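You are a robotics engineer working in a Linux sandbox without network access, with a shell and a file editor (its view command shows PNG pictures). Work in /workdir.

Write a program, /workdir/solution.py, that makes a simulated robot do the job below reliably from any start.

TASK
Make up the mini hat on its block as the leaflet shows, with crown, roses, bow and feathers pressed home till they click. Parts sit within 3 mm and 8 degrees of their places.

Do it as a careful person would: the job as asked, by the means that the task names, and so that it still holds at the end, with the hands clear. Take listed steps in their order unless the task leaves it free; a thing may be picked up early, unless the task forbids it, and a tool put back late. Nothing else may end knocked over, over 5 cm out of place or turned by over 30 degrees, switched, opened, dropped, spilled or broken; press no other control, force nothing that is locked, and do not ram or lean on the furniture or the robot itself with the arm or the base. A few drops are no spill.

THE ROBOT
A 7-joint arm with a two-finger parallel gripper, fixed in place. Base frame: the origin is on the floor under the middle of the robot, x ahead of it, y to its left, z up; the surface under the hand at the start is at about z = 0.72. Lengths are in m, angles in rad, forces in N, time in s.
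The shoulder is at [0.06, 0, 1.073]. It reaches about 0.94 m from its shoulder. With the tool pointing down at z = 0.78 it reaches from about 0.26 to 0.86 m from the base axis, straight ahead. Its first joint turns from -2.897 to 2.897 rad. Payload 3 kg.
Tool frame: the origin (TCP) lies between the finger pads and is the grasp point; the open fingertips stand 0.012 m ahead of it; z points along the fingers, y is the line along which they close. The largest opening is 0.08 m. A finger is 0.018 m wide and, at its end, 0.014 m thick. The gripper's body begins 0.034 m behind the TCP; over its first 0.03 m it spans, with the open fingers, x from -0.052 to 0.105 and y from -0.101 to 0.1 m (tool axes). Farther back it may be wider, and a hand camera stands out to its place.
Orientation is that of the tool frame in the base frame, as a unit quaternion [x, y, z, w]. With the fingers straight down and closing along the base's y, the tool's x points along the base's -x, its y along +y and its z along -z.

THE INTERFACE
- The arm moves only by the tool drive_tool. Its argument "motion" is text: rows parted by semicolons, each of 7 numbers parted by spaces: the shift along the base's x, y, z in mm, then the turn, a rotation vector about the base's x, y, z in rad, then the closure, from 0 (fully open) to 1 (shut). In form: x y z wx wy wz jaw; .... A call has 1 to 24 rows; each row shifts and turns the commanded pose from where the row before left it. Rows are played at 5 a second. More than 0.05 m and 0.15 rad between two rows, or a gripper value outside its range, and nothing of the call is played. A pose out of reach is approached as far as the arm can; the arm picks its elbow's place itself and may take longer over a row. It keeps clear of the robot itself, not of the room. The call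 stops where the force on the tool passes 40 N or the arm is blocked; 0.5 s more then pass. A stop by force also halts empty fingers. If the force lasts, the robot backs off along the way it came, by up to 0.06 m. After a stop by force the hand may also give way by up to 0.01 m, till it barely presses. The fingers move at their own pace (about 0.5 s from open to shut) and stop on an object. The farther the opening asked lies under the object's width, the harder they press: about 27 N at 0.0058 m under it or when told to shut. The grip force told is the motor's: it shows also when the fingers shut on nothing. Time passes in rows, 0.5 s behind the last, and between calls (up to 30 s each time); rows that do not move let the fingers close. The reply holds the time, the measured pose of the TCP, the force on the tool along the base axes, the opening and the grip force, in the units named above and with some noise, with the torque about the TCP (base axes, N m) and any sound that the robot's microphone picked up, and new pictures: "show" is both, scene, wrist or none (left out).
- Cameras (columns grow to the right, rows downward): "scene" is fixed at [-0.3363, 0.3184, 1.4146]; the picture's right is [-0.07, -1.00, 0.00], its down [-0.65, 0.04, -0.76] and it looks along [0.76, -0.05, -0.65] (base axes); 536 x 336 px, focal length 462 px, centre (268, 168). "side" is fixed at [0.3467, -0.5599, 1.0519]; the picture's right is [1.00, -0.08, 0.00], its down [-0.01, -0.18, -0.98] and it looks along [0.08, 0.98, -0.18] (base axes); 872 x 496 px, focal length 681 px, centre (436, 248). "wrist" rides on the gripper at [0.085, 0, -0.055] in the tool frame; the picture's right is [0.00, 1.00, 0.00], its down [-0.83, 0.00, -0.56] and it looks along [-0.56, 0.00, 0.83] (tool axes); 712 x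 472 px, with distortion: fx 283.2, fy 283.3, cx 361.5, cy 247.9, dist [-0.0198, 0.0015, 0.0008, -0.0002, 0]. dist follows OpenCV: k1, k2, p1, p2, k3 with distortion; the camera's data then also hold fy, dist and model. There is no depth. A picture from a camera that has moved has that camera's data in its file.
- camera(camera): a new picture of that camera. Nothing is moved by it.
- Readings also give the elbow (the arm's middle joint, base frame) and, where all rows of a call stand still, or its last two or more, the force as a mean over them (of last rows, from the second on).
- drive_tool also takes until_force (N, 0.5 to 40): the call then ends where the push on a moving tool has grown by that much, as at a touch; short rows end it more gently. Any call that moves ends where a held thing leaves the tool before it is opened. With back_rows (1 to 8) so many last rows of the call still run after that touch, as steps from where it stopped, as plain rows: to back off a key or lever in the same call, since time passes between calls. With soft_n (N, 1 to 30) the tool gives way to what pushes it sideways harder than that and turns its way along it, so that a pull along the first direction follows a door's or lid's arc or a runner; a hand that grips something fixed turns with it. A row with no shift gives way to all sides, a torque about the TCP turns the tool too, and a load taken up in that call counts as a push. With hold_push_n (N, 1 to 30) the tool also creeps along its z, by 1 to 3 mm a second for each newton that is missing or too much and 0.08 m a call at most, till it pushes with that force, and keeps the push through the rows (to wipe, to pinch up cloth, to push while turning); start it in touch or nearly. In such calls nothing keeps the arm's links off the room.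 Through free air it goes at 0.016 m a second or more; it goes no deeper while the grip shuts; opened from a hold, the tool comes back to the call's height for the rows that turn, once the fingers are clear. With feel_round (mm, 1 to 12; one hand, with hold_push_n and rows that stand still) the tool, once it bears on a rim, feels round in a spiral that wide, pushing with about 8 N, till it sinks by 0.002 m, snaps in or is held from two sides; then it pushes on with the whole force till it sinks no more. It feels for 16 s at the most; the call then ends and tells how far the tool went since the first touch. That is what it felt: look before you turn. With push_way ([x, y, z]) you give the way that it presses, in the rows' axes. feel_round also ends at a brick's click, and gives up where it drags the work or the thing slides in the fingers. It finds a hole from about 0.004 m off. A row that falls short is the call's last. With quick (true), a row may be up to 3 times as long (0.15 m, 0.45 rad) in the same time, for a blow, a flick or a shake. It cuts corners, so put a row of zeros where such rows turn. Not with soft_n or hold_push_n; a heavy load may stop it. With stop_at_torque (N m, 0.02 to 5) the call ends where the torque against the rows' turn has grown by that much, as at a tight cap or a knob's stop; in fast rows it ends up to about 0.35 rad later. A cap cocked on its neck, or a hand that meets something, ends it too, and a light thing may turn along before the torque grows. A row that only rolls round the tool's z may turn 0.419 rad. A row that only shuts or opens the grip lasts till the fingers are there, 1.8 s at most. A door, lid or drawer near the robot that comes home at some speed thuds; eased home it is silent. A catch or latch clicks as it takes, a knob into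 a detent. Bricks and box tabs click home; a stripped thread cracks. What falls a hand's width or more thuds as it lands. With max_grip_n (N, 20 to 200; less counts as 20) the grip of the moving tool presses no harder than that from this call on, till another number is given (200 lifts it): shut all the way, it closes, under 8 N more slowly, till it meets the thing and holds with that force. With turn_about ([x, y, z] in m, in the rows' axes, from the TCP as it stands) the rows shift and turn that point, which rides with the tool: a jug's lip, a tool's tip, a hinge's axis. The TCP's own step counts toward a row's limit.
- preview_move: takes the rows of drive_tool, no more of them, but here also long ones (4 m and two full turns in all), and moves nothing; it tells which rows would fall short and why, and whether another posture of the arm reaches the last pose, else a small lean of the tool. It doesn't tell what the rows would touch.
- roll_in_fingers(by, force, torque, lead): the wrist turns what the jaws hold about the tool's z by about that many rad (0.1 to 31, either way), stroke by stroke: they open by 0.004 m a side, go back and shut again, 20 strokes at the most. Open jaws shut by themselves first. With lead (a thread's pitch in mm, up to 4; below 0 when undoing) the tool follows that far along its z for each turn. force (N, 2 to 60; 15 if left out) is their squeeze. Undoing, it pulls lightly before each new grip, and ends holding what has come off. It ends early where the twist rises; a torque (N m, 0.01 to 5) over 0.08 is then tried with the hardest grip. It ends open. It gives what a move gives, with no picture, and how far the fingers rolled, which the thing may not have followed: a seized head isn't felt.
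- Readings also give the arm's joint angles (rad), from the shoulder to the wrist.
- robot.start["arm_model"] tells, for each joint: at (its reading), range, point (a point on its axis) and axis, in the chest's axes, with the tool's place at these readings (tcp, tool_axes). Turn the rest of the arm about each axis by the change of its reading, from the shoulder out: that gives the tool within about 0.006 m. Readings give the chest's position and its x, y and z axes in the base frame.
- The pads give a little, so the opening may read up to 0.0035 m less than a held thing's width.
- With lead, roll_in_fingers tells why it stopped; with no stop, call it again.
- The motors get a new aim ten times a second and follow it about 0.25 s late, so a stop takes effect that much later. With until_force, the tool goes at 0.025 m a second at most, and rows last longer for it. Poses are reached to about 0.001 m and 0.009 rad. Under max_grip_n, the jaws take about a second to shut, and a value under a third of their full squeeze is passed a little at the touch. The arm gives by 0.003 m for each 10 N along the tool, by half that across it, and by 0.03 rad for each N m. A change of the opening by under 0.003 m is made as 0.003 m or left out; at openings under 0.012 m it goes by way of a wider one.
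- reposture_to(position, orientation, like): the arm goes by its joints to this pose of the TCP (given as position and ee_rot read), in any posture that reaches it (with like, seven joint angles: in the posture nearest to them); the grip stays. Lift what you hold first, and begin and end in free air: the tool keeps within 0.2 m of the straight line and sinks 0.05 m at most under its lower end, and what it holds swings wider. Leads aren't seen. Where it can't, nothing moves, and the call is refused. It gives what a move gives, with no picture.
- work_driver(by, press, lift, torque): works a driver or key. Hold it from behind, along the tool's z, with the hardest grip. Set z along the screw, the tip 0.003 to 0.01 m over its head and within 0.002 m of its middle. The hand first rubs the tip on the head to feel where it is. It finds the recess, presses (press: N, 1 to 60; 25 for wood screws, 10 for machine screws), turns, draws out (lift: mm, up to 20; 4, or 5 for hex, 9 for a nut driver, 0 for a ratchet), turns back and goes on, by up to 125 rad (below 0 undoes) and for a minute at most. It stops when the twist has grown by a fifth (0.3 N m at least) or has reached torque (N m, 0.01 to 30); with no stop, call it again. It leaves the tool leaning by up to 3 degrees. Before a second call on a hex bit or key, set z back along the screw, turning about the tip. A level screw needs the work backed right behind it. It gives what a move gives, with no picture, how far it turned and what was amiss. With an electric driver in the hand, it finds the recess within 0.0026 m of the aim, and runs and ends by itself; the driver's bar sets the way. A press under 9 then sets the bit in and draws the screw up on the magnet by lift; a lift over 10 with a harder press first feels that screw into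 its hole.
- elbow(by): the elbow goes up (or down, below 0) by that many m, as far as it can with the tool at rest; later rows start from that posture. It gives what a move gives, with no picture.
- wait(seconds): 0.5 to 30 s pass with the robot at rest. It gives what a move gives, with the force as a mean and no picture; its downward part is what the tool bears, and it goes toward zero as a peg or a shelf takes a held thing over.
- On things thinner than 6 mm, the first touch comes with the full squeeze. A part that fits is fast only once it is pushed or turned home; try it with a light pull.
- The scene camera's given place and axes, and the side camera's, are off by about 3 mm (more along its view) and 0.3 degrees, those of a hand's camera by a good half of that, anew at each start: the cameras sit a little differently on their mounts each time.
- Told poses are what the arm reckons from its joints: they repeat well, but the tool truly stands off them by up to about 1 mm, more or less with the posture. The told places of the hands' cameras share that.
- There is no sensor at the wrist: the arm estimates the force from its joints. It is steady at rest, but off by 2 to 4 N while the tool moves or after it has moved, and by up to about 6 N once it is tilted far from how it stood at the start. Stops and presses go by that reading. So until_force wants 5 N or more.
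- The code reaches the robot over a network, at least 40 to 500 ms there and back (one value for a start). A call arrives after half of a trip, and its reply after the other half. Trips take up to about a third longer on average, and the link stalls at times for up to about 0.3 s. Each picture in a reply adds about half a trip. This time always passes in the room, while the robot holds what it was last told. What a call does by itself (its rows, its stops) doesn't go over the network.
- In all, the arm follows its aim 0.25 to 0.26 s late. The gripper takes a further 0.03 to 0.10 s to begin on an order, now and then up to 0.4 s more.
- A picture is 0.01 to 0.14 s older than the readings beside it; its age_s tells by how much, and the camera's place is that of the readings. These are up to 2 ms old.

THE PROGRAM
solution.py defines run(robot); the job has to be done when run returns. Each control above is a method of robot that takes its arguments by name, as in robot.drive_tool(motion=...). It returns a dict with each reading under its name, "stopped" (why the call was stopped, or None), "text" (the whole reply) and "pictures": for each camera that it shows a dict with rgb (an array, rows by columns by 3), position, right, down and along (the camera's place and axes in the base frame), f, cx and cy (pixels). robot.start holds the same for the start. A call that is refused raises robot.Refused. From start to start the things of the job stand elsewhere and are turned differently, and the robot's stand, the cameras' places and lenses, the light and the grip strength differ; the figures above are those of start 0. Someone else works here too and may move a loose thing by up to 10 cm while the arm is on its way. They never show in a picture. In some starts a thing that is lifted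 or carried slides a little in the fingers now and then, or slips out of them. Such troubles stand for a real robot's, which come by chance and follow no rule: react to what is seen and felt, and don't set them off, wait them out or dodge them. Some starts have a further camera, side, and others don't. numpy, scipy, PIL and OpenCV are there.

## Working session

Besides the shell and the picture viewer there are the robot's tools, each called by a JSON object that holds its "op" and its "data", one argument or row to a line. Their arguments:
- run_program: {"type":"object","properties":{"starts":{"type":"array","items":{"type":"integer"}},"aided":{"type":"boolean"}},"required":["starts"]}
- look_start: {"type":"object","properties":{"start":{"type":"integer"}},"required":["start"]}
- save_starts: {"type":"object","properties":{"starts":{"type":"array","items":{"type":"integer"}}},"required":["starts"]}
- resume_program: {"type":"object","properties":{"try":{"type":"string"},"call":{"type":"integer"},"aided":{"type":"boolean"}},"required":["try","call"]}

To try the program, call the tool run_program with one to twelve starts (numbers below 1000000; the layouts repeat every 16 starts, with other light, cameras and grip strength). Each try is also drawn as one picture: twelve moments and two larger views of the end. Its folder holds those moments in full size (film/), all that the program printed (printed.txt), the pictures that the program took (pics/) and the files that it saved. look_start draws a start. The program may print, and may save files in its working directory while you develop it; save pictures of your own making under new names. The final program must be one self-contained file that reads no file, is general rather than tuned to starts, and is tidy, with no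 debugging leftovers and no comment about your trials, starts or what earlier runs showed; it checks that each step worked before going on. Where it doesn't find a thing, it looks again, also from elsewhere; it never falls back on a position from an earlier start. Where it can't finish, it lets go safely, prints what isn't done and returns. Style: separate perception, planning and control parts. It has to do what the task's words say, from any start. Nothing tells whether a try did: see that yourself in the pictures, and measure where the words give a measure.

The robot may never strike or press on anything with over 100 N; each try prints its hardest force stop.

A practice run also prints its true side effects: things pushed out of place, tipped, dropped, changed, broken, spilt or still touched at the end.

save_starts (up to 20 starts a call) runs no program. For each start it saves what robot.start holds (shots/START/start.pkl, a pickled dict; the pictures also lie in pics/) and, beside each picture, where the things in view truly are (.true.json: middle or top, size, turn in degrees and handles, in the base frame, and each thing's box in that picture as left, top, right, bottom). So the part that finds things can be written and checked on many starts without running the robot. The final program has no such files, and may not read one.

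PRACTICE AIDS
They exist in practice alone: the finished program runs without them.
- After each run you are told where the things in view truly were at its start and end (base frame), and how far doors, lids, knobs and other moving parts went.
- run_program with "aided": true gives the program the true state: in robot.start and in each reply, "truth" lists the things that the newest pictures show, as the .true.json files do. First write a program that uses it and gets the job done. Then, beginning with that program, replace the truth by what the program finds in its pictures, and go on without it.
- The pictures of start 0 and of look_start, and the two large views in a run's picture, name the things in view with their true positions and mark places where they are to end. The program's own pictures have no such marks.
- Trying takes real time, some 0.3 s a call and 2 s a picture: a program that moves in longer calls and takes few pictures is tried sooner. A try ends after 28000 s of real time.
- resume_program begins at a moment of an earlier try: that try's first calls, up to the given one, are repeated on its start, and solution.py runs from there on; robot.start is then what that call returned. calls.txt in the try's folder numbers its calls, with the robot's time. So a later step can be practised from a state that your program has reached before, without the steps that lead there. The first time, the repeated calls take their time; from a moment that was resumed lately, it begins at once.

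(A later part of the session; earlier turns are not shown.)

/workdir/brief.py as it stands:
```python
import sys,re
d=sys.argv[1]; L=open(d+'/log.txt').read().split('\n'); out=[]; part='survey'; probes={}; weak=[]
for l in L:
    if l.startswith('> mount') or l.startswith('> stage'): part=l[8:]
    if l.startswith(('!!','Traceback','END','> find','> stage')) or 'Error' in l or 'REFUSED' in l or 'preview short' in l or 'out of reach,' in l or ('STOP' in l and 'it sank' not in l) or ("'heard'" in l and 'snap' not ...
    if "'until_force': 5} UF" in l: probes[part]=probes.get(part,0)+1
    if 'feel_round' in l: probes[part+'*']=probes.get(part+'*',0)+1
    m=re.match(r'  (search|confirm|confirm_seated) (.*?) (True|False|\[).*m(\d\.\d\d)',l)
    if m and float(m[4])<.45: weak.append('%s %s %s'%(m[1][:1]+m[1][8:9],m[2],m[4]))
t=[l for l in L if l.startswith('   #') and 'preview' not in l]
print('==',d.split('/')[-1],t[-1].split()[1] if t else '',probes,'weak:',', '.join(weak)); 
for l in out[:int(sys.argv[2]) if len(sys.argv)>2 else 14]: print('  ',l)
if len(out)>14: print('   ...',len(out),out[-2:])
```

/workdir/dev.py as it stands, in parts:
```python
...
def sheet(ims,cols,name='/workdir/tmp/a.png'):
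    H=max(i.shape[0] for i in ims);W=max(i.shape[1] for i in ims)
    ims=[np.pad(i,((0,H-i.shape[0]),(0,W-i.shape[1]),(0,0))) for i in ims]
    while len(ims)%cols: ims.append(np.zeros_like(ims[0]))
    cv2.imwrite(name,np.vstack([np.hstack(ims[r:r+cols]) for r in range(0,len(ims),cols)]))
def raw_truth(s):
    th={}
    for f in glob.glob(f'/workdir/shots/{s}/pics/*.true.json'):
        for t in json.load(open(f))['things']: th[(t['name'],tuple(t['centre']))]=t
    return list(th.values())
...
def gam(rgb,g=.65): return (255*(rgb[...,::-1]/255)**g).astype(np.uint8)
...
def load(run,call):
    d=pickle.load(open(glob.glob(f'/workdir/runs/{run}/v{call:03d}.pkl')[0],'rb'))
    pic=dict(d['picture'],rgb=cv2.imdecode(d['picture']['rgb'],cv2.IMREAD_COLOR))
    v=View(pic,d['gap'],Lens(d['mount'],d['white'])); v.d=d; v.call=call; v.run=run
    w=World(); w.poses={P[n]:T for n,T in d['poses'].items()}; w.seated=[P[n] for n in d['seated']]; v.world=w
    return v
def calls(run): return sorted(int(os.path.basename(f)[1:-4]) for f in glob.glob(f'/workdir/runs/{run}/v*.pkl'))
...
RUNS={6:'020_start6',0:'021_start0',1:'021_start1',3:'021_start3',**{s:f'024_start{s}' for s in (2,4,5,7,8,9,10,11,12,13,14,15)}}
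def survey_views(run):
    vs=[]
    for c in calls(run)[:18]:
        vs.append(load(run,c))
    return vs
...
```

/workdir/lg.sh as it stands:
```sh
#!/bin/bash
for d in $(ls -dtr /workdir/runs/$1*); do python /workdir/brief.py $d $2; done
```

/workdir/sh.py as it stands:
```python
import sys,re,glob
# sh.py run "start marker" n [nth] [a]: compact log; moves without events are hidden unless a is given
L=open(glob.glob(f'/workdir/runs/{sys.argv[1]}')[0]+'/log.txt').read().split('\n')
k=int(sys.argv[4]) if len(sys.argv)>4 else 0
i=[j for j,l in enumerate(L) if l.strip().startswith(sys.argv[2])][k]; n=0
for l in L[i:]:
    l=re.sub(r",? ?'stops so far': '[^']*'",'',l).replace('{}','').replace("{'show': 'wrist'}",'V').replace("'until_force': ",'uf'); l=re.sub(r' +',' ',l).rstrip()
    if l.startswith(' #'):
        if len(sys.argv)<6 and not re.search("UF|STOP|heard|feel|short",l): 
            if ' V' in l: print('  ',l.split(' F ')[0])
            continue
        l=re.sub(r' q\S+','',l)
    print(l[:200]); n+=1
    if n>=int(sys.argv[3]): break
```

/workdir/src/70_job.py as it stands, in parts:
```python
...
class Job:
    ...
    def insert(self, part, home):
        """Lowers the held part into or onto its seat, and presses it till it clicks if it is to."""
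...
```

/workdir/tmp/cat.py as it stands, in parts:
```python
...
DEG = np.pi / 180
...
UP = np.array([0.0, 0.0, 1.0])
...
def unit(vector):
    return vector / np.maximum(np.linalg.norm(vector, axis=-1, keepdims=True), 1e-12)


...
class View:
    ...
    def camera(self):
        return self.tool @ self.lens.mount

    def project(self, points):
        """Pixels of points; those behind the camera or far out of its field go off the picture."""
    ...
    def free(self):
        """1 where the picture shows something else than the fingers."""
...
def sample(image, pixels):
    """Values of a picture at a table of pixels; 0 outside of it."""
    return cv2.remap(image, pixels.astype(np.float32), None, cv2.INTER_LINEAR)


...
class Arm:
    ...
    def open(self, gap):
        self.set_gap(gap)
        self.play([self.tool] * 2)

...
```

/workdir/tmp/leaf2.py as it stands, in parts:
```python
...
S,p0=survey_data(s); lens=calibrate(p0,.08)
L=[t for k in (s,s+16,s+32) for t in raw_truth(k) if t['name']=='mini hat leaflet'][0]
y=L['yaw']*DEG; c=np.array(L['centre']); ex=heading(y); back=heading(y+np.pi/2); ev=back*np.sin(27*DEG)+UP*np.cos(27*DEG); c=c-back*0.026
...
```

View /workdir/runs/047_start213/film.png

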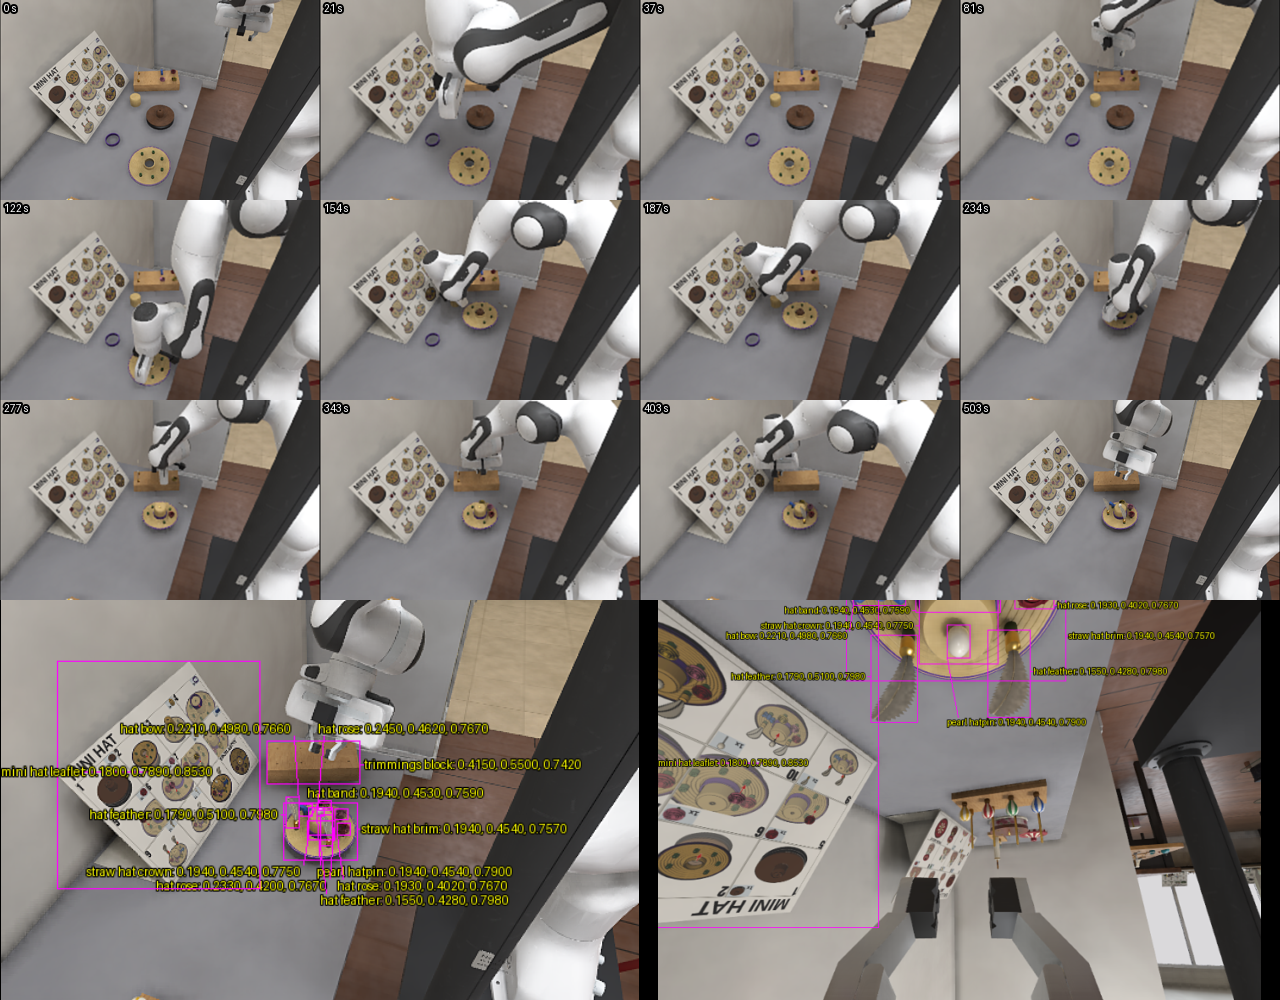

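```bash
cd /workdir && cat dev.py | head -70; ls shots | head -30; ls shots/0 shots/0/pics; python - <<'E'
import json
print(json.load(open('/workdir/shots/0/pics/000_scene.true.json')) if __import__('os').path.exists('/workdir/shots/0/pics/000_scene.true.json') else '')
E
```

```text
"""development helpers: loads the concatenated sources as a module"""
import glob,json,pickle,sys,time,types,os
import numpy as np, cv2
np.set_printoptions(precision=2,suppress=True,linewidth=170)
_src=''.join(open(f).read() for f in sorted(glob.glob('/workdir/src/[0-9]*.py')))
open('/workdir/tmp/cat.py','w').write(_src)
exec(compile(_src,'/workdir/tmp/cat.py','exec'))
def sheet(ims,cols,name='/workdir/tmp/a.png'):
    H=max(i.shape[0] for i in ims);W=max(i.shape[1] for i in ims)
    ims=[np.pad(i,((0,H-i.shape[0]),(0,W-i.shape[1]),(0,0))) for i in ims]
    while len(ims)%cols: ims.append(np.zeros_like(ims[0]))
    cv2.imwrite(name,np.vstack([np.hstack(ims[r:r+cols]) for r in range(0,len(ims),cols)]))
def raw_truth(s):
    th={}
    for f in glob.glob(f'/workdir/shots/{s}/pics/*.true.json'):
        for t in json.load(open(f))['things']: th[(t['name'],tuple(t['centre']))]=t
    return list(th.values())
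def true_poses(s):
    T=raw_truth(s%16); out={}
    for t in T:
        c=np.array(t['centre']); y=t['yaw']*DEG; n=t['name']
        for k,nm in (('block','hat block'),('brim','straw hat brim'),('crown','straw hat crown'),('band','hat band')):
            if n==nm: out[k]=upright([c[0],c[1],.72],y)
        if n=='pearl hatpin':
            a=heading(y+np.pi/2); out['pin']=pose([*(c-a*.0175)[:2],.7275],turn(UP*(y-np.pi/2))@turn([0,82*DEG,0]))
        if n=='hat bow':
            F=upright([c[0],c[1],.764],y); F=F@pose([-.03,.03,0]); out['rack']=shifted(F,-UP*.044)
            for k,(x,yy) in {'red rose':(30,-90),'yellow rose':(-30,-90),'pink rose':(-30,-30),'bow':(30,-30),'left feather':(-30,90),'right feather':(30,90)}.items(): out[k]=F@pose([x*MM,yy*MM,0])
    return out
def survey_data(s):
    return pickle.load(open(glob.glob(f'/workdir/runs/01[56]_start{s}/survey.pkl')[0],'rb'))
def gam(rgb,g=.65): return (255*(rgb[...,::-1]/255)**g).astype(np.uint8)
def overlay(view,uv,k=3,box=None,pad=15,cols=None):
    x0,y0,x1,y1=box if box else (max(0,int(uv[:,0].min()-pad)),max(0,int(uv[:,1].min()-pad)),int(uv[:,0].max()+pad),int(uv[:,1].max()+pad))
    im=cv2.resize(gam(view.rgb[y0:y1,x0:x1]),None,fx=k,fy=k,interpolation=cv2.INTER_CUBIC)
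    for i,p in enumerate(uv): cv2.circle(im,tuple(np.round(((p-[x0,y0])+.5)*k-.5).astype(int)),1,(0,255,0) if cols is None else cols[i],-1)
    return im
P={p.name:p for p in [BLOCK,RACK,BRIM,CROWN,BAND,PIN,*TRIMMINGS]}
def load(run,call):
    d=pickle.load(open(glob.glob(f'/workdir/runs/{run}/v{call:03d}.pkl')[0],'rb'))
    pic=dict(d['picture'],rgb=cv2.imdecode(d['picture']['rgb'],cv2.IMREAD_COLOR))
    v=View(pic,d['gap'],Lens(d['mount'],d['white'])); v.d=d; v.call=call; v.run=run
    w=World(); w.poses={P[n]:T for n,T in d['poses'].items()}; w.seated=[P[n] for n in d['seated']]; v.world=w
    return v
def calls(run): return sorted(int(os.path.basename(f)[1:-4]) for f in glob.glob(f'/workdir/runs/{run}/v*.pkl'))
def crop(v,part,T,size=330,others=(),dots=True,pad=12,g=.65):
    uv=v.project(apply(T,part.corners)); c=(uv.min(0)+uv.max(0))/2; h=np.ptp(uv,axis=0).max()/2+pad; k=size/(2*h)
    M=np.array([[k,0,-(c[0]-h)*k],[0,k,-(c[1]-h)*k]]); im=cv2.warpAffine(gam(v.rgb,g),M,(size,size),flags=cv2.INTER_CUBIC)
    if dots:
        for p in v.project(outline(part,T,v,others)[0]): cv2.circle(im,tuple(map(int,np.round(M@[*p,1]))),1,(0,255,0),-1)
    cv2.putText(im,'%s %d'%(v.run[-3:],v.call),(2,12),0,.4,(0,0,255)); return im
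RUNS={6:'020_start6',0:'021_start0',1:'021_start1',3:'021_start3',**{s:f'024_start{s}' for s in (2,4,5,7,8,9,10,11,12,13,14,15)}}
def survey_views(run):
    vs=[]
    for c in calls(run)[:18]:
        vs.append(load(run,c))
    return vs
def desc(T): y,l=tool_angles(T); return 'r%.2f y%d t%d'%(np.linalg.norm((T[:3,3]-SHOULDER)[:2]),(y-bearing(T[:3,3]))/DEG,np.linalg.norm(l)/DEG)
def world_of(s):
    W=pickle.load(open(f'/workdir/tmp/w{s}.pkl','rb')); w=World(); w.raised=W['raised']; w.poses={P[n]:T for n,T in true_poses(s).items()}; w.clutter=clutter_of(w.raised,w.skins())
    w.on_table=[p for k in (BLOCK,BRIM,CROWN,BAND,RACK) for p in apply(w.poses[k],k.corners)]
    return w
0
1
10
11
12
13
14
15
16
17
18
19
2
22
24
26
28
3
31
32
33
34
35
38
4
40
42
44
47
49
shots/0:
pics
start.pkl

shots/0/pics:
000_scene.json
000_scene.png
000_scene.true.json
000_side.json
000_side.png
000_side.true.json
000_wrist.json
000_wrist.png
000_wrist.true.json
{'time_s': 0.0, 'things': [{'name': 'hat block', 'centre': [0.374, 0.213, 0.749], 'size': [0.124, 0.124, 0.058], 'yaw': -43.0, 'tilt': 0, 'foot_top_z': [0.72, 0.778], 'box': [264, 168, 323, 217]}, {'name': 'straw hat brim', 'centre': [0.195, 0.391, 0.729], 'size': [0.16, 0.16, 0.018], 'yaw': -80.0, 'tilt': 0, 'foot_top_z': [0.72, 0.738], 'box': [163, 234, 252, 307]}, {'name': 'hat band', 'centre': [0.275, 0.565, 0.726], 'size': [0.058, 0.058, 0.013], 'yaw': 63.0, 'tilt': 0, 'foot_top_z': [0.72, 0.733], 'box': [102, 225, 135, 253]}, {'name': 'pearl hatpin', 'centre': [0.4, 0.526, 0.725], 'size': [0.015, 0.015, 0.055], 'yaw': -23.0, 'tilt': 82, 'foot_top_z': [0.712, 0.738], 'box': [137, 191, 159, 198]}, {'name': 'straw hat crown', 'centre': [0.53, 0.323, 0.743], 'size': [0.051, 0.051, 0.046], 'yaw': -170.0, 'tilt': 0, 'foot_top_z': [0.72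, 0.766], 'box': [228, 132, 251, 160]}, {'name': 'hat feather', 'centre': [0.645, 0.273, 0.799], 'size': [0.033, 0.012, 0.089], 'yaw': -43.0, 'tilt': 0, 'foot_top_z': [0.755, 0.844], 'box': [253, 81, 262, 113]}, {'name': 'hat rose', 'centre': [0.562, 0.104, 0.769], 'size': [0.027, 0.027, 0.028], 'yaw': -43.0, 'tilt': 0, 'foot_top_z': [0.755, 0.783], 'box': [324, 118, 336, 128]}, {'name': 'hat rose', 'centre': [0.559, 0.189, 0.769], 'size': [0.027, 0.027, 0.028], 'yaw': -43.0, 'tilt': 0, 'foot_top_z': [0.755, 0.783], 'box': [289, 121, 301, 130]}, {'name': 'hat rose', 'centre': [0.518, 0.145, 0.769], 'size': [0.027, 0.027, 0.028], 'yaw': -43.0, 'tilt': 0, 'foot_top_z': [0.755, 0.783], 'box': [310, 130, 322, 140]}, {'name': 'hat bow', 'centre': [0.603, 0.149, 0.768], 'size': [0.033, 0.012, 0.026], 'yaw': -43.0, 'tilt': 0, 'foot_top_z': [0.755, 0.781], 'box': [304, 109, 315, 121]}, {'name': 'hat feather', 'centre': [0.689, 0.232, 0.799], 'size': [0.033, 0.012, 0.089], 'yaw': -43.0, 'tilt': 0, 'foot_top_z': [0.755, 0.844], 'box': [268, 72, 277, 103]}, {'name': 'trimmings block', 'centre': [0.601, 0.191, 0.742], 'size': [0.11, 0.23, 0.044], 'yaw': -43.0, 'tilt': 0, 'foot_top_z': [0.72, 0.764], 'box': [242, 95, 344, 162]}]}
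```

```bash
cd /workdir && cat > tmp/leaf.py <<'E'
import sys; sys.path.insert(0,'/workdir')
from dev import *
ims=[]
for s in range(16):
    L=[t for t in raw_truth(s) if 'leaflet' in t['name'] and 'hat' in t['name']]
    vs=survey_views(RUNS[s])
    if not L:
        for v in vs:
            L=[t for t in (v.d['truth'] or []) if 'hat leaflet' in t['name']]
            if L: break
    if not L: print(s,'none'); continue
    t=L[0]; c=np.array(t['centre']); y=t['yaw']*DEG
    # front face: fit plane from raised points
    W=pickle.load(open(f'/workdir/tmp/w{s}.pkl','rb')); pts=W['raised']; pts=pts[(np.linalg.norm(pts[:,:2]-c[:2],axis=1)<.2)&(pts[:,2]>.8)]
    rng=np.random.default_rng(0); best=[]
    for a,b,d in rng.choice(pts,(300,3)):
        n=unit(np.cross(b-a,d-a))
        if .3<abs(n[2])<.9: best=max(best,pts[abs((pts-a)@n)<.003],key=len)
    n=np.linalg.svd(best-best.mean(0),full_matrices=False)[2][2]; n*=np.sign(n[2]); o=c-n*((c-best.mean(0))@n)
    r=unit(np.cross(UP,n)); u=np.cross(n,r)
    X,Y=np.meshgrid(np.linspace(-.2,.2,400),np.linspace(.17,-.17,340)); G=o+X[...,None]*r+Y[...,None]*u
    out=np.zeros((340,400,3),np.uint8); wb=np.zeros((340,400))
    for v in vs:
        px=v.project(G); d=v.camera[:3,3]-G; w=sample(v.free(),px)*(unit(d)@n)/np.linalg.norm(d,axis=-1)**2
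        im=sample(v.rgb,px); m=w>wb; out[m]=im[m]; wb=np.maximum(w,wb)
    im=cv2.resize(gam(out,.8),None,fx=.9,fy=.9,interpolation=cv2.INTER_AREA); cv2.putText(im,str(s),(2,14),0,.5,(0,0,255)); ims.append(im)
sheet(ims,4)
E
python tmp/leaf.py
```

```text
14 none
```

View /workdir/tmp/a.png

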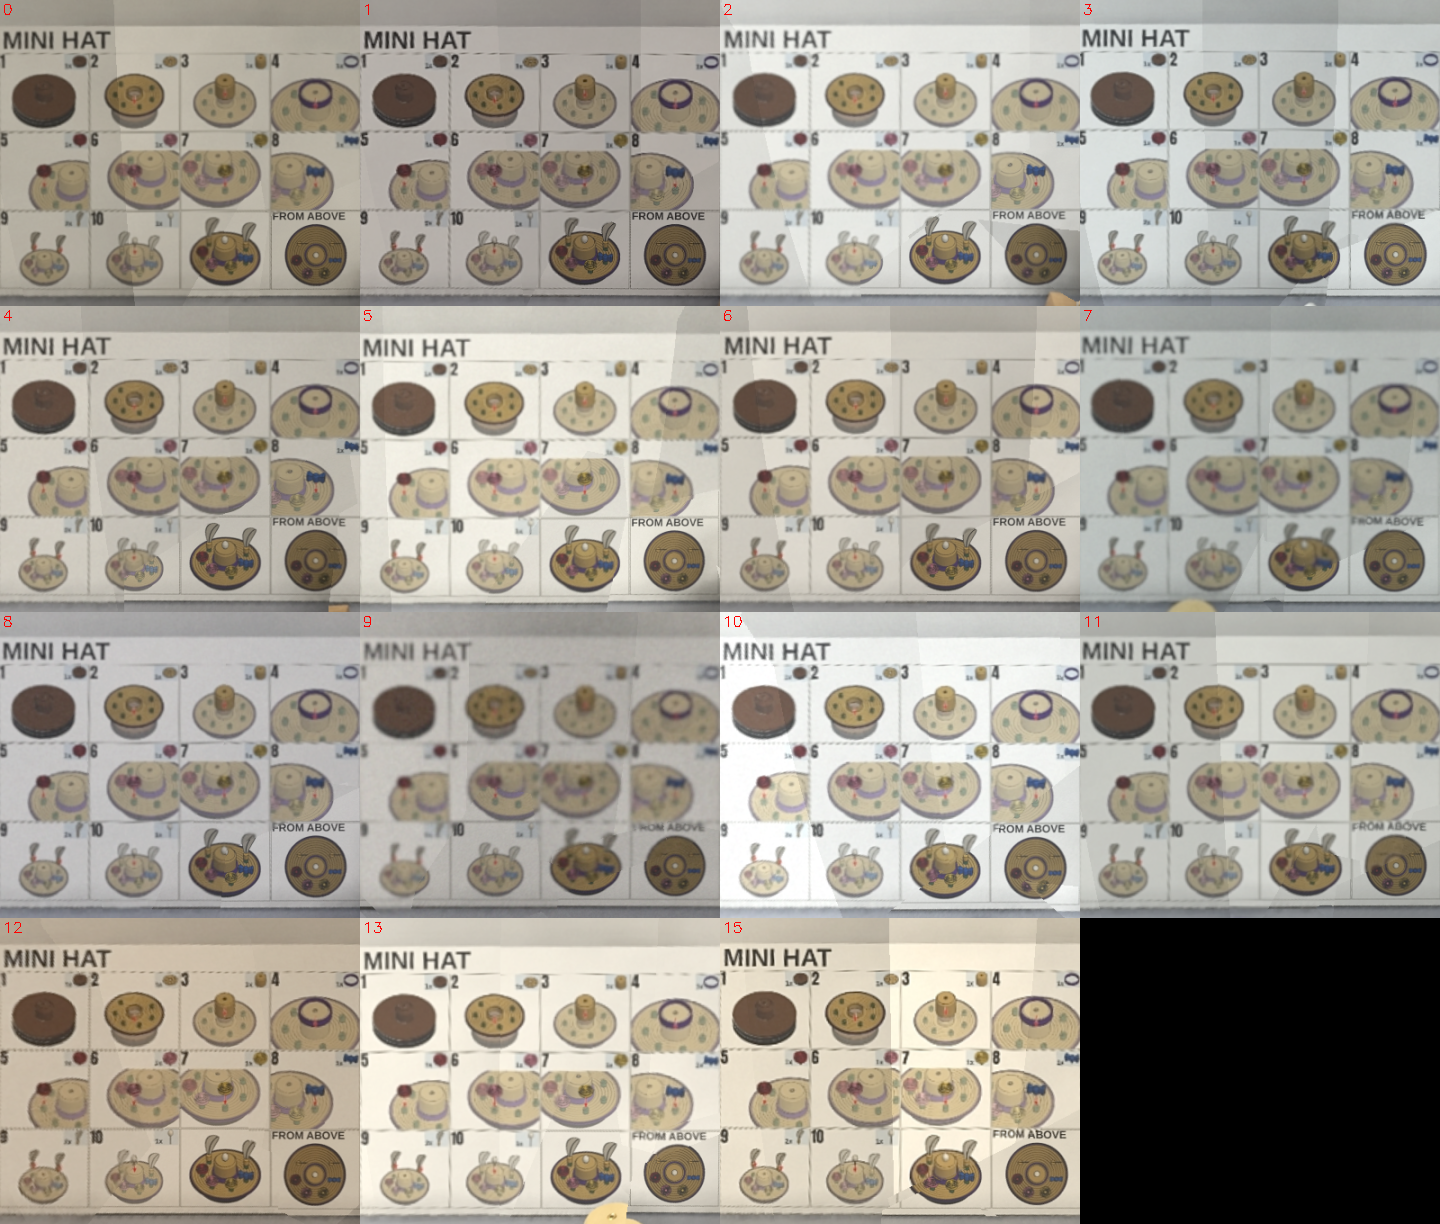

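{"op": "run_program", "data": {
  "starts": [214,215,216,217,218,219]
}}

```text
start 214: the program ran to its end; ended at 543 s after 316 calls; force stops 0; side effects: none; picture: runs/048_start214/film.png
truly, at the start (base frame, m): hat block middle [0.457, -0.017, 0.749], turned 89.0 degrees; straw hat brim middle [0.483, 0.339, 0.729], turned 60.0 degrees; hat band middle [0.658, 0.221, 0.726], turned -73.0 degrees; pearl hatpin middle [0.673, 0.005, 0.725], turned 5.0 degrees; straw hat crown middle [0.629, 0.115, 0.743], turned -92.0 degrees; hat feather middle [0.672, -0.139, 0.799], turned -78.0 degrees; hat rose middle [0.507, -0.228, 0.769], turned -78.0 degrees; hat rose middle [0.554, -0.157, 0.769], turned -78.0 degrees; hat rose middle [0.495, -0.169, 0.769], turned -78.0 degrees; hat bow middle [0.566, -0.215, 0.768], turned -78.0 degrees; hat feather middle [0.685, -0.198, 0.799], turned -78.0 degrees; trimmings block middle [0.589, -0.18, 0.742], turned -78.0 degrees; mini hat leaflet middle [0.843, 0.04, 0.853], turned -91.0 degrees
truly, at the end (base frame, m): hat block middle [0.457, -0.017, 0.749], turned 89.0 degrees; straw hat brim middle [0.457, -0.018, 0.757], turned 13.0 degrees; hat band middle [0.456, -0.017, 0.759], turned -90.0 degrees; pearl hatpin middle [0.456, -0.017, 0.79], turned -138.0 degrees; straw hat crown middle [0.457, -0.018, 0.775], turned -139.0 degrees; hat feather middle [0.499, 0.022, 0.798], turned 11.0 degrees; hat rose middle [0.411, -0.042, 0.767], turned 13.0 degrees; hat rose middle [0.446, -0.069, 0.767], turned 13.0 degrees; hat rose middle [0.489, -0.059, 0.767], turned 13.0 degrees; hat bow middle [0.509, -0.02, 0.766], turned -168.0 degrees; hat feather middle [0.416, 0.003, 0.798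], turned 13.0 degrees; trimmings block middle [0.589, -0.18, 0.742], turned -78.0 degrees; mini hat leaflet middle [0.843, 0.04, 0.853], turned -91.0 degrees
The hat is made up.

start 215: the program ran to its end; ended at 508 s after 315 calls; force stops 1, the hardest at 40 N; side effects: none; picture: runs/048_start215/film.png
truly, at the start (base frame, m): hat block middle [0.377, 0.398, 0.749], turned 132.0 degrees; straw hat brim middle [0.218, 0.556, 0.729], turned 54.0 degrees; hat band middle [0.387, 0.744, 0.726], turned -93.0 degrees; pearl hatpin middle [0.407, 0.293, 0.725], turned 115.0 degrees; straw hat crown middle [0.489, 0.537, 0.743], turned -49.0 degrees; hat feather middle [0.604, 0.332, 0.799], turned -24.0 degrees; hat rose middle [0.58, 0.146, 0.769], turned -24.0 degrees; hat rose middle [0.55, 0.225, 0.769], turned -24.0 degrees; hat rose middle [0.525, 0.17, 0.769], turned -24.0 degrees; hat bow middle [0.605, 0.201, 0.768], turned -24.0 degrees; hat feather middle [0.659, 0.308, 0.799], turned -24.0 degrees; little balloon middle [0.074, 0.654, 0.763], turned -45.0 degrees; little balloon middle [0.117, 0.697, 0.763], turned -45.0 degrees; little balloon middle [0.159, 0.739, 0.763], turned -45.0 degrees; brass pole middle [0.03, 0.698, 0.788], turned -45.0 degrees; brass pole middle [0.073, 0.74, 0.788], turned -45.0 degrees
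truly, at the end (base frame, m): hat block middle [0.377, 0.398, 0.749], turned 132.0 degrees; straw hat brim middle [0.378, 0.398, 0.757], turned 52.0 degrees; hat band middle [0.378, 0.398, 0.759], turned -55.0 degrees; pearl hatpin middle [0.377, 0.398, 0.79], turned -115.0 degrees; straw hat crown middle [0.378, 0.398, 0.775], turned 17.0 degrees; hat feather middle [0.333, 0.388, 0.798], turned 52.0 degrees; hat rose middle [0.357, 0.35, 0.767], turned 52.0 degrees; hat rose middle [0.401, 0.351, 0.767], turned 51.0 degrees; hat rose middle [0.429, 0.386, 0.767], turned 52.0 degrees; hat bow middle [0.42, 0.429, 0.766], turned 51.0 degrees; hat feather middle [0.386, 0.455, 0.798], turned 51.0 degrees; trimmings block middle [0.589, 0.24, 0.742], turned -24.0 degrees; mini hat leaflet middle [0.647, 0.603, 0.853], turned -43.0 degrees
The hat is made up.

start 216: the program ran to its end; ended at 655 s after 333 calls; force stops 1, the hardest at 40 N; side effects: none; picture: runs/048_start216/film.png
truly, at the start (base frame, m): hat block middle [0.429, 0.314, 0.749], turned -166.0 degrees; straw hat brim middle [0.212, 0.423, 0.729], turned 31.0 degrees; hat band middle [0.293, 0.715, 0.726], turned 165.0 degrees; pearl hatpin middle [0.474, 0.094, 0.725], turned -122.0 degrees; straw hat crown middle [0.342, 0.529, 0.743], turned -64.0 degrees; hat feather middle [0.66, 0.312, 0.799], turned -53.0 degrees; hat rose middle [0.549, 0.161, 0.769], turned -53.0 degrees; hat rose middle [0.561, 0.245, 0.769], turned -53.0 degrees; hat rose middle [0.513, 0.209, 0.769], turned -53.0 degrees; hat bow middle [0.597, 0.197, 0.768], turned -53.0 degrees; hat feather middle [0.697, 0.264, 0.799], turned -53.0 degrees; mini hat leaflet middle [0.615,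 0.575, 0.853], turned -45.0 degrees; trimmings block middle [0.603, 0.239, 0.742], turned -53.0 degrees
truly, at the end (base frame, m): hat block middle [0.429, 0.314, 0.749], turned -166.0 degrees; straw hat brim middle [0.429, 0.314, 0.757], turned 41.0 degrees; hat band middle [0.429, 0.313, 0.759], turned 86.0 degrees; pearl hatpin middle [0.429, 0.314, 0.79], turned 75.0 degrees; straw hat crown middle [0.429, 0.314, 0.775], turned -143.0 degrees; hat feather middle [0.446, 0.369, 0.798], turned 41.0 degrees; hat rose middle [0.4, 0.271, 0.767], turned 41.0 degrees; hat rose middle [0.443, 0.264, 0.767], turned 42.0 degrees; hat rose middle [0.476, 0.293, 0.767], turned 41.0 degrees; hat bow middle [0.475, 0.337, 0.766], turned -140.0 degrees; hat feather middle [0.382, 0.313, 0.798], turned 41.0 degrees; trimmings block middle [0.603, 0.24, 0.742], turned -53.0 degrees; mini hat leaflet middle [0.615, 0.575, 0.853], turned -45.0 degrees
pin: it slipped out of the fingers
The hat is made up.

start 217: the program ran to its end; ended at 624 s after 344 calls; force stops 0; side effects: none; picture: runs/048_start217/film.png
truly, at the start (base frame, m): hat block middle [0.089, 0.654, 0.749], turned -180.0 degrees; straw hat brim middle [-0.104, 0.616, 0.729], turned -28.0 degrees; hat band middle [0.102, 0.529, 0.726], turned 131.0 degrees; pearl hatpin middle [0.337, 0.795, 0.725], turned 66.0 degrees; straw hat crown middle [0.206, 0.559, 0.743], turned 66.0 degrees; hat feather middle [0.297, 0.697, 0.799], turned 13.0 degrees; hat rose middle [0.389, 0.534, 0.769], turned 13.0 degrees; hat rose middle [0.317, 0.579, 0.769], turned 13.0 degrees; hat rose middle [0.331, 0.52, 0.769], turned 13.0 degrees; hat bow middle [0.376, 0.592, 0.768], turned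 13.0 degrees; hat feather middle [0.355, 0.711, 0.799], turned 13.0 degrees
truly, at the end (base frame, m): hat block middle [0.089, 0.654, 0.749], turned -180.0 degrees; straw hat brim middle [0.09, 0.654, 0.757], turned 42.0 degrees; hat band middle [0.09, 0.654, 0.759], turned 83.0 degrees; pearl hatpin middle [0.357, 0.807, 0.725], turned -6.0 degrees; straw hat crown middle [0.09, 0.654, 0.775], turned 153.0 degrees; hat feather middle [0.044, 0.652, 0.798], turned 42.0 degrees; hat rose middle [0.062, 0.61, 0.767], turned 42.0 degrees; hat rose middle [0.105, 0.605, 0.767], turned 42.0 degrees; hat rose middle [0.138, 0.634, 0.767], turned 42.0 degrees; hat bow middle [0.136, 0.678, 0.766], turned -139.0 degrees; hat feather middle [0.106, 0.71, 0.798], turned 42.0 degrees; trimmings block middle [0.34, 0.615, 0.742], turned 13.0 degrees; mini hat leaflet middle [0.144, 0.938, 0.853], turned 3.0 degrees
pin: the fingers missed it
pin: the hand has no way to take it
pin: the hand has no way to take it
pin: the hand has no way to take it
pin: the hand has no way to take it
pin: the hand has no way to take it
pin: the hand has no way to take it
Stopped: gave up on the pin. Not done: pin

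start 218: the program ran to its end; ended at 536 s after 330 calls; force stops 0; side effects: none; picture: runs/048_start218/film.png
truly, at the start (base frame, m): hat block middle [0.229, 0.363, 0.749], turned 42.0 degrees; straw hat brim middle [0.075, 0.528, 0.729], turned 62.0 degrees; hat band middle [0.185, 0.644, 0.726], turned -71.0 degrees; pearl hatpin middle [0.411, 0.524, 0.725], turned -145.0 degrees; straw hat crown middle [0.367, 0.452, 0.743], turned -118.0 degrees; hat feather middle [0.456, 0.407, 0.799], turned -46.0 degrees; hat rose middle [0.362, 0.244, 0.769], turned -46.0 degrees; hat rose middle [0.364, 0.329, 0.769], turned -46.0 degrees; hat rose middle [0.321, 0.288, 0.769], turned -46.0 degrees; hat bow middle [0.406, 0.286, 0.768], turned -46.0 degrees; hat feather middle [0.498, 0.363, 0.799], turned -46.0 degrees; trimmings block middle [0.407, 0.328, 0.742], turned -46.0 degrees
truly, at the end (base frame, m): hat block middle [0.229, 0.363, 0.749], turned 42.0 degrees; straw hat brim middle [0.228, 0.363, 0.757], turned 81.0 degrees; hat band middle [0.229, 0.362, 0.759], turned -81.0 degrees; pearl hatpin middle [0.228, 0.362, 0.79], turned -70.0 degrees; straw hat crown middle [0.228, 0.363, 0.775], turned -142.0 degrees; hat feather middle [0.193, 0.332, 0.798], turned 81.0 degrees; hat rose middle [0.233, 0.311, 0.767], turned 80.0 degrees; hat rose middle [0.271, 0.333, 0.767], turned 81.0 degrees; hat rose middle [0.278, 0.377, 0.767], turned 80.0 degrees; hat bow middle [0.25, 0.41, 0.766], turned -99.0 degrees; hat feather middle [0.207, 0.417, 0.798], turned 81.0 degrees; trimmings block middle [0.407, 0.328, 0.742], turned -46.0 degrees; mini hat leaflet middle [0.425, 0.688, 0.853], turned -44.0 degrees
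The hat is made up.

start 219: the program ran to its end; ended at 484 s after 311 calls; force stops 0; side effects: none; picture: runs/048_start219/film.png
truly, at the start (base frame, m): hat block middle [0.431, 0.328, 0.749], turned -75.0 degrees; straw hat brim middle [0.295, 0.498, 0.729], turned -51.0 degrees; hat band middle [0.527, 0.515, 0.726], turned 125.0 degrees; pearl hatpin middle [0.714, 0.362, 0.725], turned -97.0 degrees; straw hat crown middle [0.282, 0.684, 0.743], turned 74.0 degrees; hat feather middle [0.645, 0.294, 0.799], turned -36.0 degrees; hat rose middle [0.581, 0.118, 0.769], turned -36.0 degrees; hat rose middle [0.568, 0.202, 0.769], turned -36.0 degrees; hat rose middle [0.533, 0.154, 0.769], turned -36.0 degrees; hat bow middle [0.617, 0.167, 0.768], turned -36.0 degrees; hat feather middle [0.694, 0.259, 0.799], turned -36.0 degrees; little balloon middle [0.074, 0.654, 0.763], turned -45.0 degrees; little balloon middle [0.117, 0.697, 0.763], turned -45.0 degrees; brass pole middle [0.03, 0.698, 0.788], turned -45.0 degrees
truly, at the end (base frame, m): hat block middle [0.431, 0.328, 0.749], turned -75.0 degrees; straw hat brim middle [0.431, 0.329, 0.757], turned 42.0 degrees; hat band middle [0.432, 0.33, 0.759], turned 120.0 degrees; pearl hatpin middle [0.43, 0.329, 0.79], turned -110.0 degrees; straw hat crown middle [0.431, 0.329, 0.775], turned -61.0 degrees; hat feather middle [0.385, 0.328, 0.798], turned 42.0 degrees; hat rose middle [0.402, 0.286, 0.767], turned 41.0 degrees; hat rose middle [0.446, 0.279, 0.767], turned 67.0 degrees; hat rose middle [0.479, 0.308, 0.767], turned 41.0 degrees; hat bow middle [0.477, 0.352, 0.766], turned -139.0 degrees; hat feather middle [0.448, 0.385, 0.798], turned 43.0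 degrees; trimmings block middle [0.61, 0.208, 0.742], turned -36.0 degrees; mini hat leaflet middle [0.65, 0.607, 0.853], turned -45.0 degrees
The hat is made up.
```

```bash
cd /workdir && ./lg.sh 048
```

```text
== 048_start219 484s {'red rose': 4, 'yellow rose': 1, 'pin': 2} weak: cs pin 0.42
   > stage pin
   !! The hat is made up.
   END cpu 86s views 61 calls 311
== 048_start218 536s {} weak: cs left feather 0.36, c pin 0.21
   > stage pin
   > find pin
   !! The hat is made up.
   END cpu 94s views 71 calls 330
== 048_start215 508s {'left feather': 1} weak: c pin 0.44, c left feather 0.42
   > stage pin
   #71 129s [422.1 299.7 735.8 y142 l1] g13.2 q-0.03   STOP stopped in row 1: the force on the tool passed its limit at 40 N (the readings are from after the stop); the commanded pose is now th
   > stage band
   !! The hat is made up.
   END cpu 92s views 65 calls 315
== 048_start214 543s {'bow': 7, 'left feather': 1} weak: cs pin 0.43
   > stage pin
   !! The hat is made up.
   END cpu 84s views 61 calls 316
== 048_start216 655s {'bow': 1} weak: c right feather 0.44, cs pin 0.33
   #157 302s [561.1 245.2 781.6 y11 l1] g26.2 q-0.02   STOP stopped in row 1: the force on the tool passed its limit at 40 N (the readings are from after the stop); the commanded pose is now th
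   > stage pin
   #295 573s [332.6 497.3 767.5 y58 l44] g0.0 q-0.03   STOP stopped in row 2: the held thing left the tool; the commanded pose is now the measured one {'stops so far': '1, the hardest at 40 N'}
   !! pin: it slipped out of the fingers
   > find pin
   !! The hat is made up.
   END cpu 88s views 66 calls 333
== 048_start217 624s {'bow': 1} weak: c right feather 0.34
   #17 preview short: row 1 (row 1: the arm would meet the robot's body; short by 0.021 m and 0.052 rad; another posture of the arm reaches the last pose)
   #18 preview short: row 1 (row 1: the arm would meet the robot's body; short by 0.12 m and 0.262 rad; another posture of the arm reaches the last pose)
   #19 preview short: row 1 (row 1: the arm would meet the robot's body; short by 0.149 m and 0.436 rad; another posture of the arm reaches the last pose)
   #20 preview short: row 1 (row 1: the arm would meet the robot's body; short by 0.022 m and 0.087 rad; another posture of the arm reaches the last pose)
   > stage pin
   !! pin: the fingers missed it
   > find pin
   > stage pin
   > find pin
   !! pin: the hand has no way to take it
   > stage pin
   > find pin
   !! pin: the hand has no way to take it
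   > stage pin
   ... 27 ['!! Stopped: gave up on the pin. Not done: pin', 'END cpu 187s views 72 calls 344']
```

```bash
cd /workdir && python sh.py 048_start217 "> stage pin" 34 | cut -c1-220; echo; grep -n -B8 -A6 "passed its limit" runs/048_start215/log.txt | cut -c1-200; echo; grep -n -B8 -A6 "passed its limit" runs/048_start216/log.txt | cut -c1-200
```

```text
> stage pin
 plan None (0.0s)
 plan pin cost 13.0 h[0. 0. 0.] grip [ 0. -0. 8.] at [352.0 784.2 735.4 y191 l16] to [-72.9 532.0 735.4 y34 l16] (0.6s)
> take pin
    #252 380s [352.9 784.1 784.7 y191 l16]
 confirm pin True [353.0 787.1 727.7 y-25.7 t81.5] m0.67(s0.71 c0.91 n80) (0.1s)
!! pin: the fingers missed it
> release
> find pin
    #263 398s [315.3 729.4 897.7 y0 l0]
    #267 402s [333.4 696.2 904.0 y72 l25]
    #270 407s [280.4 715.6 903.8 y-72 l25]
 search pin [352.8 789.6 727.7 y-104.8 t81.5] m0.72 (1.4s)
 find_again pin True [352.8 789.6 727.7 y-104.8 t81.5] (1.4s)
> mount pin
> withdraw
 plan None (0.8s)
> stage pin
 plan None (0.0s)
 plan None (0.5s)
> find pin
    #278 440s [332.4 740.3 895.7 y-0 l0]
    #282 444s [351.1 708.3 902.9 y72 l24]
    #285 449s [298.0 727.8 903.4 y-72 l25]
 search pin [353.2 790.1 727.7 y-103.9 t81.5] m0.73 (1.1s)
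 find_again pin True [353.2 790.1 727.7 y-103.9 t81.5] (1.1s)
!! pin: the hand has no way to take it
> mount pin
 plan None (0.5s)
> stage pin
 plan None (0.0s)
 plan None (0.5s)
> find pin
    #289 472s [333.3 741.2 895.6 y0 l0]
    #293 476s [350.9 709.0 901.7 y72 l25]
    #296 482s [298.1 728.2 901.9 y-72 l25]
 search pin [352.9 789.8 727.7 y-104.0 t81.5] m0.72 (0.9s)
 find_again pin True [352.9 789.8 727.7 y-104.0 t81.5] (0.9s)
!! pin: the hand has no way to take it
> mount pin
 plan None (0.4s)
> stage pin
 plan None (0.0s)
 plan None (0.5s)

65-> take pin
66-   #65 119s [423.2 300.0 932.9 y143 l0] F [-0.7, -0.2, -0.7] g29.3 q-0.04    
67-   #66 122s [423.2 300.0 785.9 y142 l0] F [0.7, -1.5, 0.2] g29.3 q-0.05    
68-   #67 123s [423.1 300.0 785.8 y142 l0] F [0.6, -1.6, 0.2] g29.3 q-0.05  {'show': 'wrist'}  
69-  confirm pin True [423.3 300.2 727.7 y22.0 t81.5] m0.73(s0.80 c0.83 n59)  (0.1s)
70-   #68 124s [422.5 300.0 775.4 y142 l1] F [0.0, -0.5, -2.5] g29.3 q-0.05    
71-   #69 126s [424.3 300.8 740.1 y142 l0] F [-0.1, 0.9, 1.0] g29.3 q-0.03  {'until_force': 7}  
72-   #70 128s [422.5 300.5 736.0 y142 l0] F [-0.2, -0.4, 0.5] g29.3 q-0.02  {'until_force': 7}  
73:   #71 129s [422.1 299.7 735.8 y142 l1] F [-0.3, 0.5, -0.1] g13.2 q-0.03   STOP stopped in row 1: the force on the tool passed its limit at 40 N (the readings are from after the stop); the commande
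74-   #72 130s [423.4 300.1 765.0 y142 l1] F [0.6, -0.5, -2.8] g13.2 q-0.03    {'stops so far': '1, the hardest at 40 N'}
75-   #73 131s [423.5 300.2 764.9 y142 l1] F [0.6, -0.4, -3.0] g13.2 q-0.03  {'show': 'wrist'}  {'stops so far': '1, the hardest at 40 N'}
76-  held pin m0.06(s0.13 c0.19 n45) d[-0.2 -0.  18.6] r[ 0. -0.  0.]; m0.37(s0.46 c0.65 n25) d[-0.  -0.1 -0.9] r[ 0.   2.8 -0. ]; 
77-> set_down
78-   #74 134s [417.1 243.8 765.5 y96 l0] F [2.3, 1.7, -1.6] g13.2 q-0.19    {'stops so far': '1, the hardest at 40 N'}
79-   #75 134s [416.0 243.6 760.3 y97 l0] F [0.6, 0.2, 0.2] g13.2 q-0.17    {'stops so far': '1, the hardest at 40 N'}

194-> take pink rose
195-   #151 290s [400.7 272.1 831.6 y47 l0] F [-0.1, -1.2, -1.0] g32.6 q0.18    
196-   #152 293s [561.7 244.9 830.9 y11 l0] F [0.8, -0.8, -2.2] g40.6 q-0.04    
197-   #153 294s [561.6 245.1 830.8 y11 l0] F [0.2, -0.8, -2.5] g40.6 q-0.03  {'show': 'wrist'}  
198-  confirm pink rose True [561.1 245.3 764.0 y-52.8 t0.0] m0.57(s0.59 c0.91 n57)  (0.1s)
199-   #154 295s [560.9 244.9 821.4 y11 l0] F [1.1, -0.2, 0.3] g40.6 q-0.03    
200-   #155 299s [561.3 245.5 784.3 y11 l0] F [1.1, 0.0, -1.4] g40.6 q-0.03  {'until_force': 7}  
201-   #156 300s [561.0 245.1 781.2 y11 l1] F [0.4, -0.3, 0.7] g40.6 q-0.02  {'until_force': 7}  
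202:   #157 302s [561.1 245.2 781.6 y11 l1] F [1.0, 0.1, 1.1] g26.2 q-0.02   STOP stopped in row 1: the force on the tool passed its limit at 40 N (the readings are from after the stop); the commanded
203-   #158 304s [561.4 245.5 791.9 y11 l1] F [0.1, -0.6, -1.7] g26.2 q-0.02  {'until_force': 5}  {'stops so far': '1, the hardest at 40 N'}
204-   #159 305s [561.0 244.7 810.0 y11 l0] F [0.8, 0.1, -1.7] g26.2 q-0.02    {'stops so far': '1, the hardest at 40 N'}
205-   #160 306s [560.9 244.9 810.8 y11 l0] F [1.5, -0.5, -1.8] g26.2 q-0.02  {'show': 'wrist'}  {'stops so far': '1, the hardest at 40 N'}
206-  held pink rose m0.17(s0.28 c0.38 n64) d[-0.1 -0.1  8.3] r[-0.  0. -0.]; m0.70(s0.82 c0.74 n61) d[ 0.1 -0.2  0.3] r[ 1.3 -1.  -0.1]; 
207-> line_up pink rose
208-   #161 308s [560.9 245.1 830.4 y11 l0] F [-1.3, -0.8, -1.7] g26.2 q-0.02    {'stops so far': '1, the hardest at 40 N'}
```

```bash
cd /workdir && grep -h -o "passed its limit at [0-9]* N" runs/0[34]*/log.txt | sort | uniq -c; grep -n -A22 "^> take pin" runs/048_start217/log.txt | cut -c1-170 | head -24; python - <<'E'
from dev import *
run='048_start217'
print(calls(run)[-30:])
E
```

```text
      3 passed its limit at 40 N
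      1 passed its limit at 42 N
      1 passed its limit at 44 N
      1 passed its limit at 48 N
182:> take pink rose
183-   #137 206s [61.8 610.0 831.1 y-3 l0] F [-0.2, -1.0, -2.9] g32.4 q-0.09    
184-   #138 207s [316.9 578.9 831.1 y37 l0] F [-2.2, 2.2, -0.8] g40.5 q-0.08    
185-   #139 208s [316.8 579.0 831.3 y37 l0] F [0.1, 2.4, -1.1] g40.5 q-0.08  {'show': 'wrist'}  
186-  confirm pink rose True [316.7 578.8 764.0 y13.3 t0.0] m0.58(s0.60 c0.93 n55)  (0.1s)
187-   #140 209s [316.5 577.9 820.8 y37 l0] F [1.6, 1.7, -1.4] g40.5 q-0.07    
188-   #141 212s [317.2 579.6 785.3 y37 l0] F [0.9, -0.6, -0.6] g40.5 q-0.06  {'until_force': 7}  
189-   #142 213s [316.9 578.3 781.0 y37 l0] F [1.7, 0.3, 0.4] g40.5 q-0.06  {'until_force': 7}  
190-   #143 214s [316.7 578.3 781.0 y37 l0] F [1.0, 0.0, 0.7] g26.2 q-0.06    
191-   #144 216s [316.7 578.3 790.7 y37 l0] F [1.5, -0.8, -2.3] g26.2 q-0.06  {'until_force': 5}  
192-   #145 217s [316.5 578.8 810.7 y37 l0] F [0.3, 1.5, 0.1] g26.2 q-0.07    
193-   #146 218s [316.8 578.9 810.8 y37 l0] F [0.4, 1.5, 0.1] g26.2 q-0.07  {'show': 'wrist'}  
194-  held pink rose m0.14(s0.23 c0.39 n63) d[-0.1  0.1  9.9] r[-0.  0.  0.]; m0.70(s0.79 c0.78 n61) d[ 0.  -0.1 -0.3] r[ 2.9 -0.7 -0.4]; 
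195-> line_up pink rose
196-   #147 219s [316.6 578.4 831.3 y37 l0] F [1.5, 1.8, -2.3] g26.2 q-0.09    
197-   #148 221s [106.4 604.7 830.7 y47 l3] F [0.9, -0.2, 0.0] g26.2 q0.07    
198-   #149 222s [104.3 604.2 804.5 y47 l3] F [0.4, 2.9, -1.9] g26.2 q0.07    
199-   #150 223s [104.3 604.0 804.5 y47 l3] F [0.1, 3.3, -2.0] g26.2 q0.07  {'show': 'wrist'}  
200-  held pink rose m0.26(s0.42 c0.39 n62) d[-0.1 -0.4 10.2] r[-0.  -0.1 -0. ]; m0.76(s0.80 c0.90 n60) d[ 0.  -0.1 -0. ] r[ 0.7 -0.4 -0.2]; 
201-  confirm brim True [89.5 654.0 748.0 y42.5 t0.2] m0.64(s0.74 c0.75 n257)  (0.1s)
202-> insert pink rose
203-   #151 224s [105.0 604.2 794.4 y46 l3] F [0.7, 1.2, -0.2] g26.2 q0.07  {'until_force': 5}  
204-   #152 227s [105.2 604.4 781.7 y46 l3] F [2.3, 0.7, -2.1] g26.2 q0.07  {'until_force': 5}  
--
[207, 214, 218, 224, 230, 237, 241, 247, 252, 263, 267, 270, 278, 282, 285, 289, 293, 296, 300, 304, 307, 314, 318, 321, 325, 329, 332, 336, 340, 343]
```

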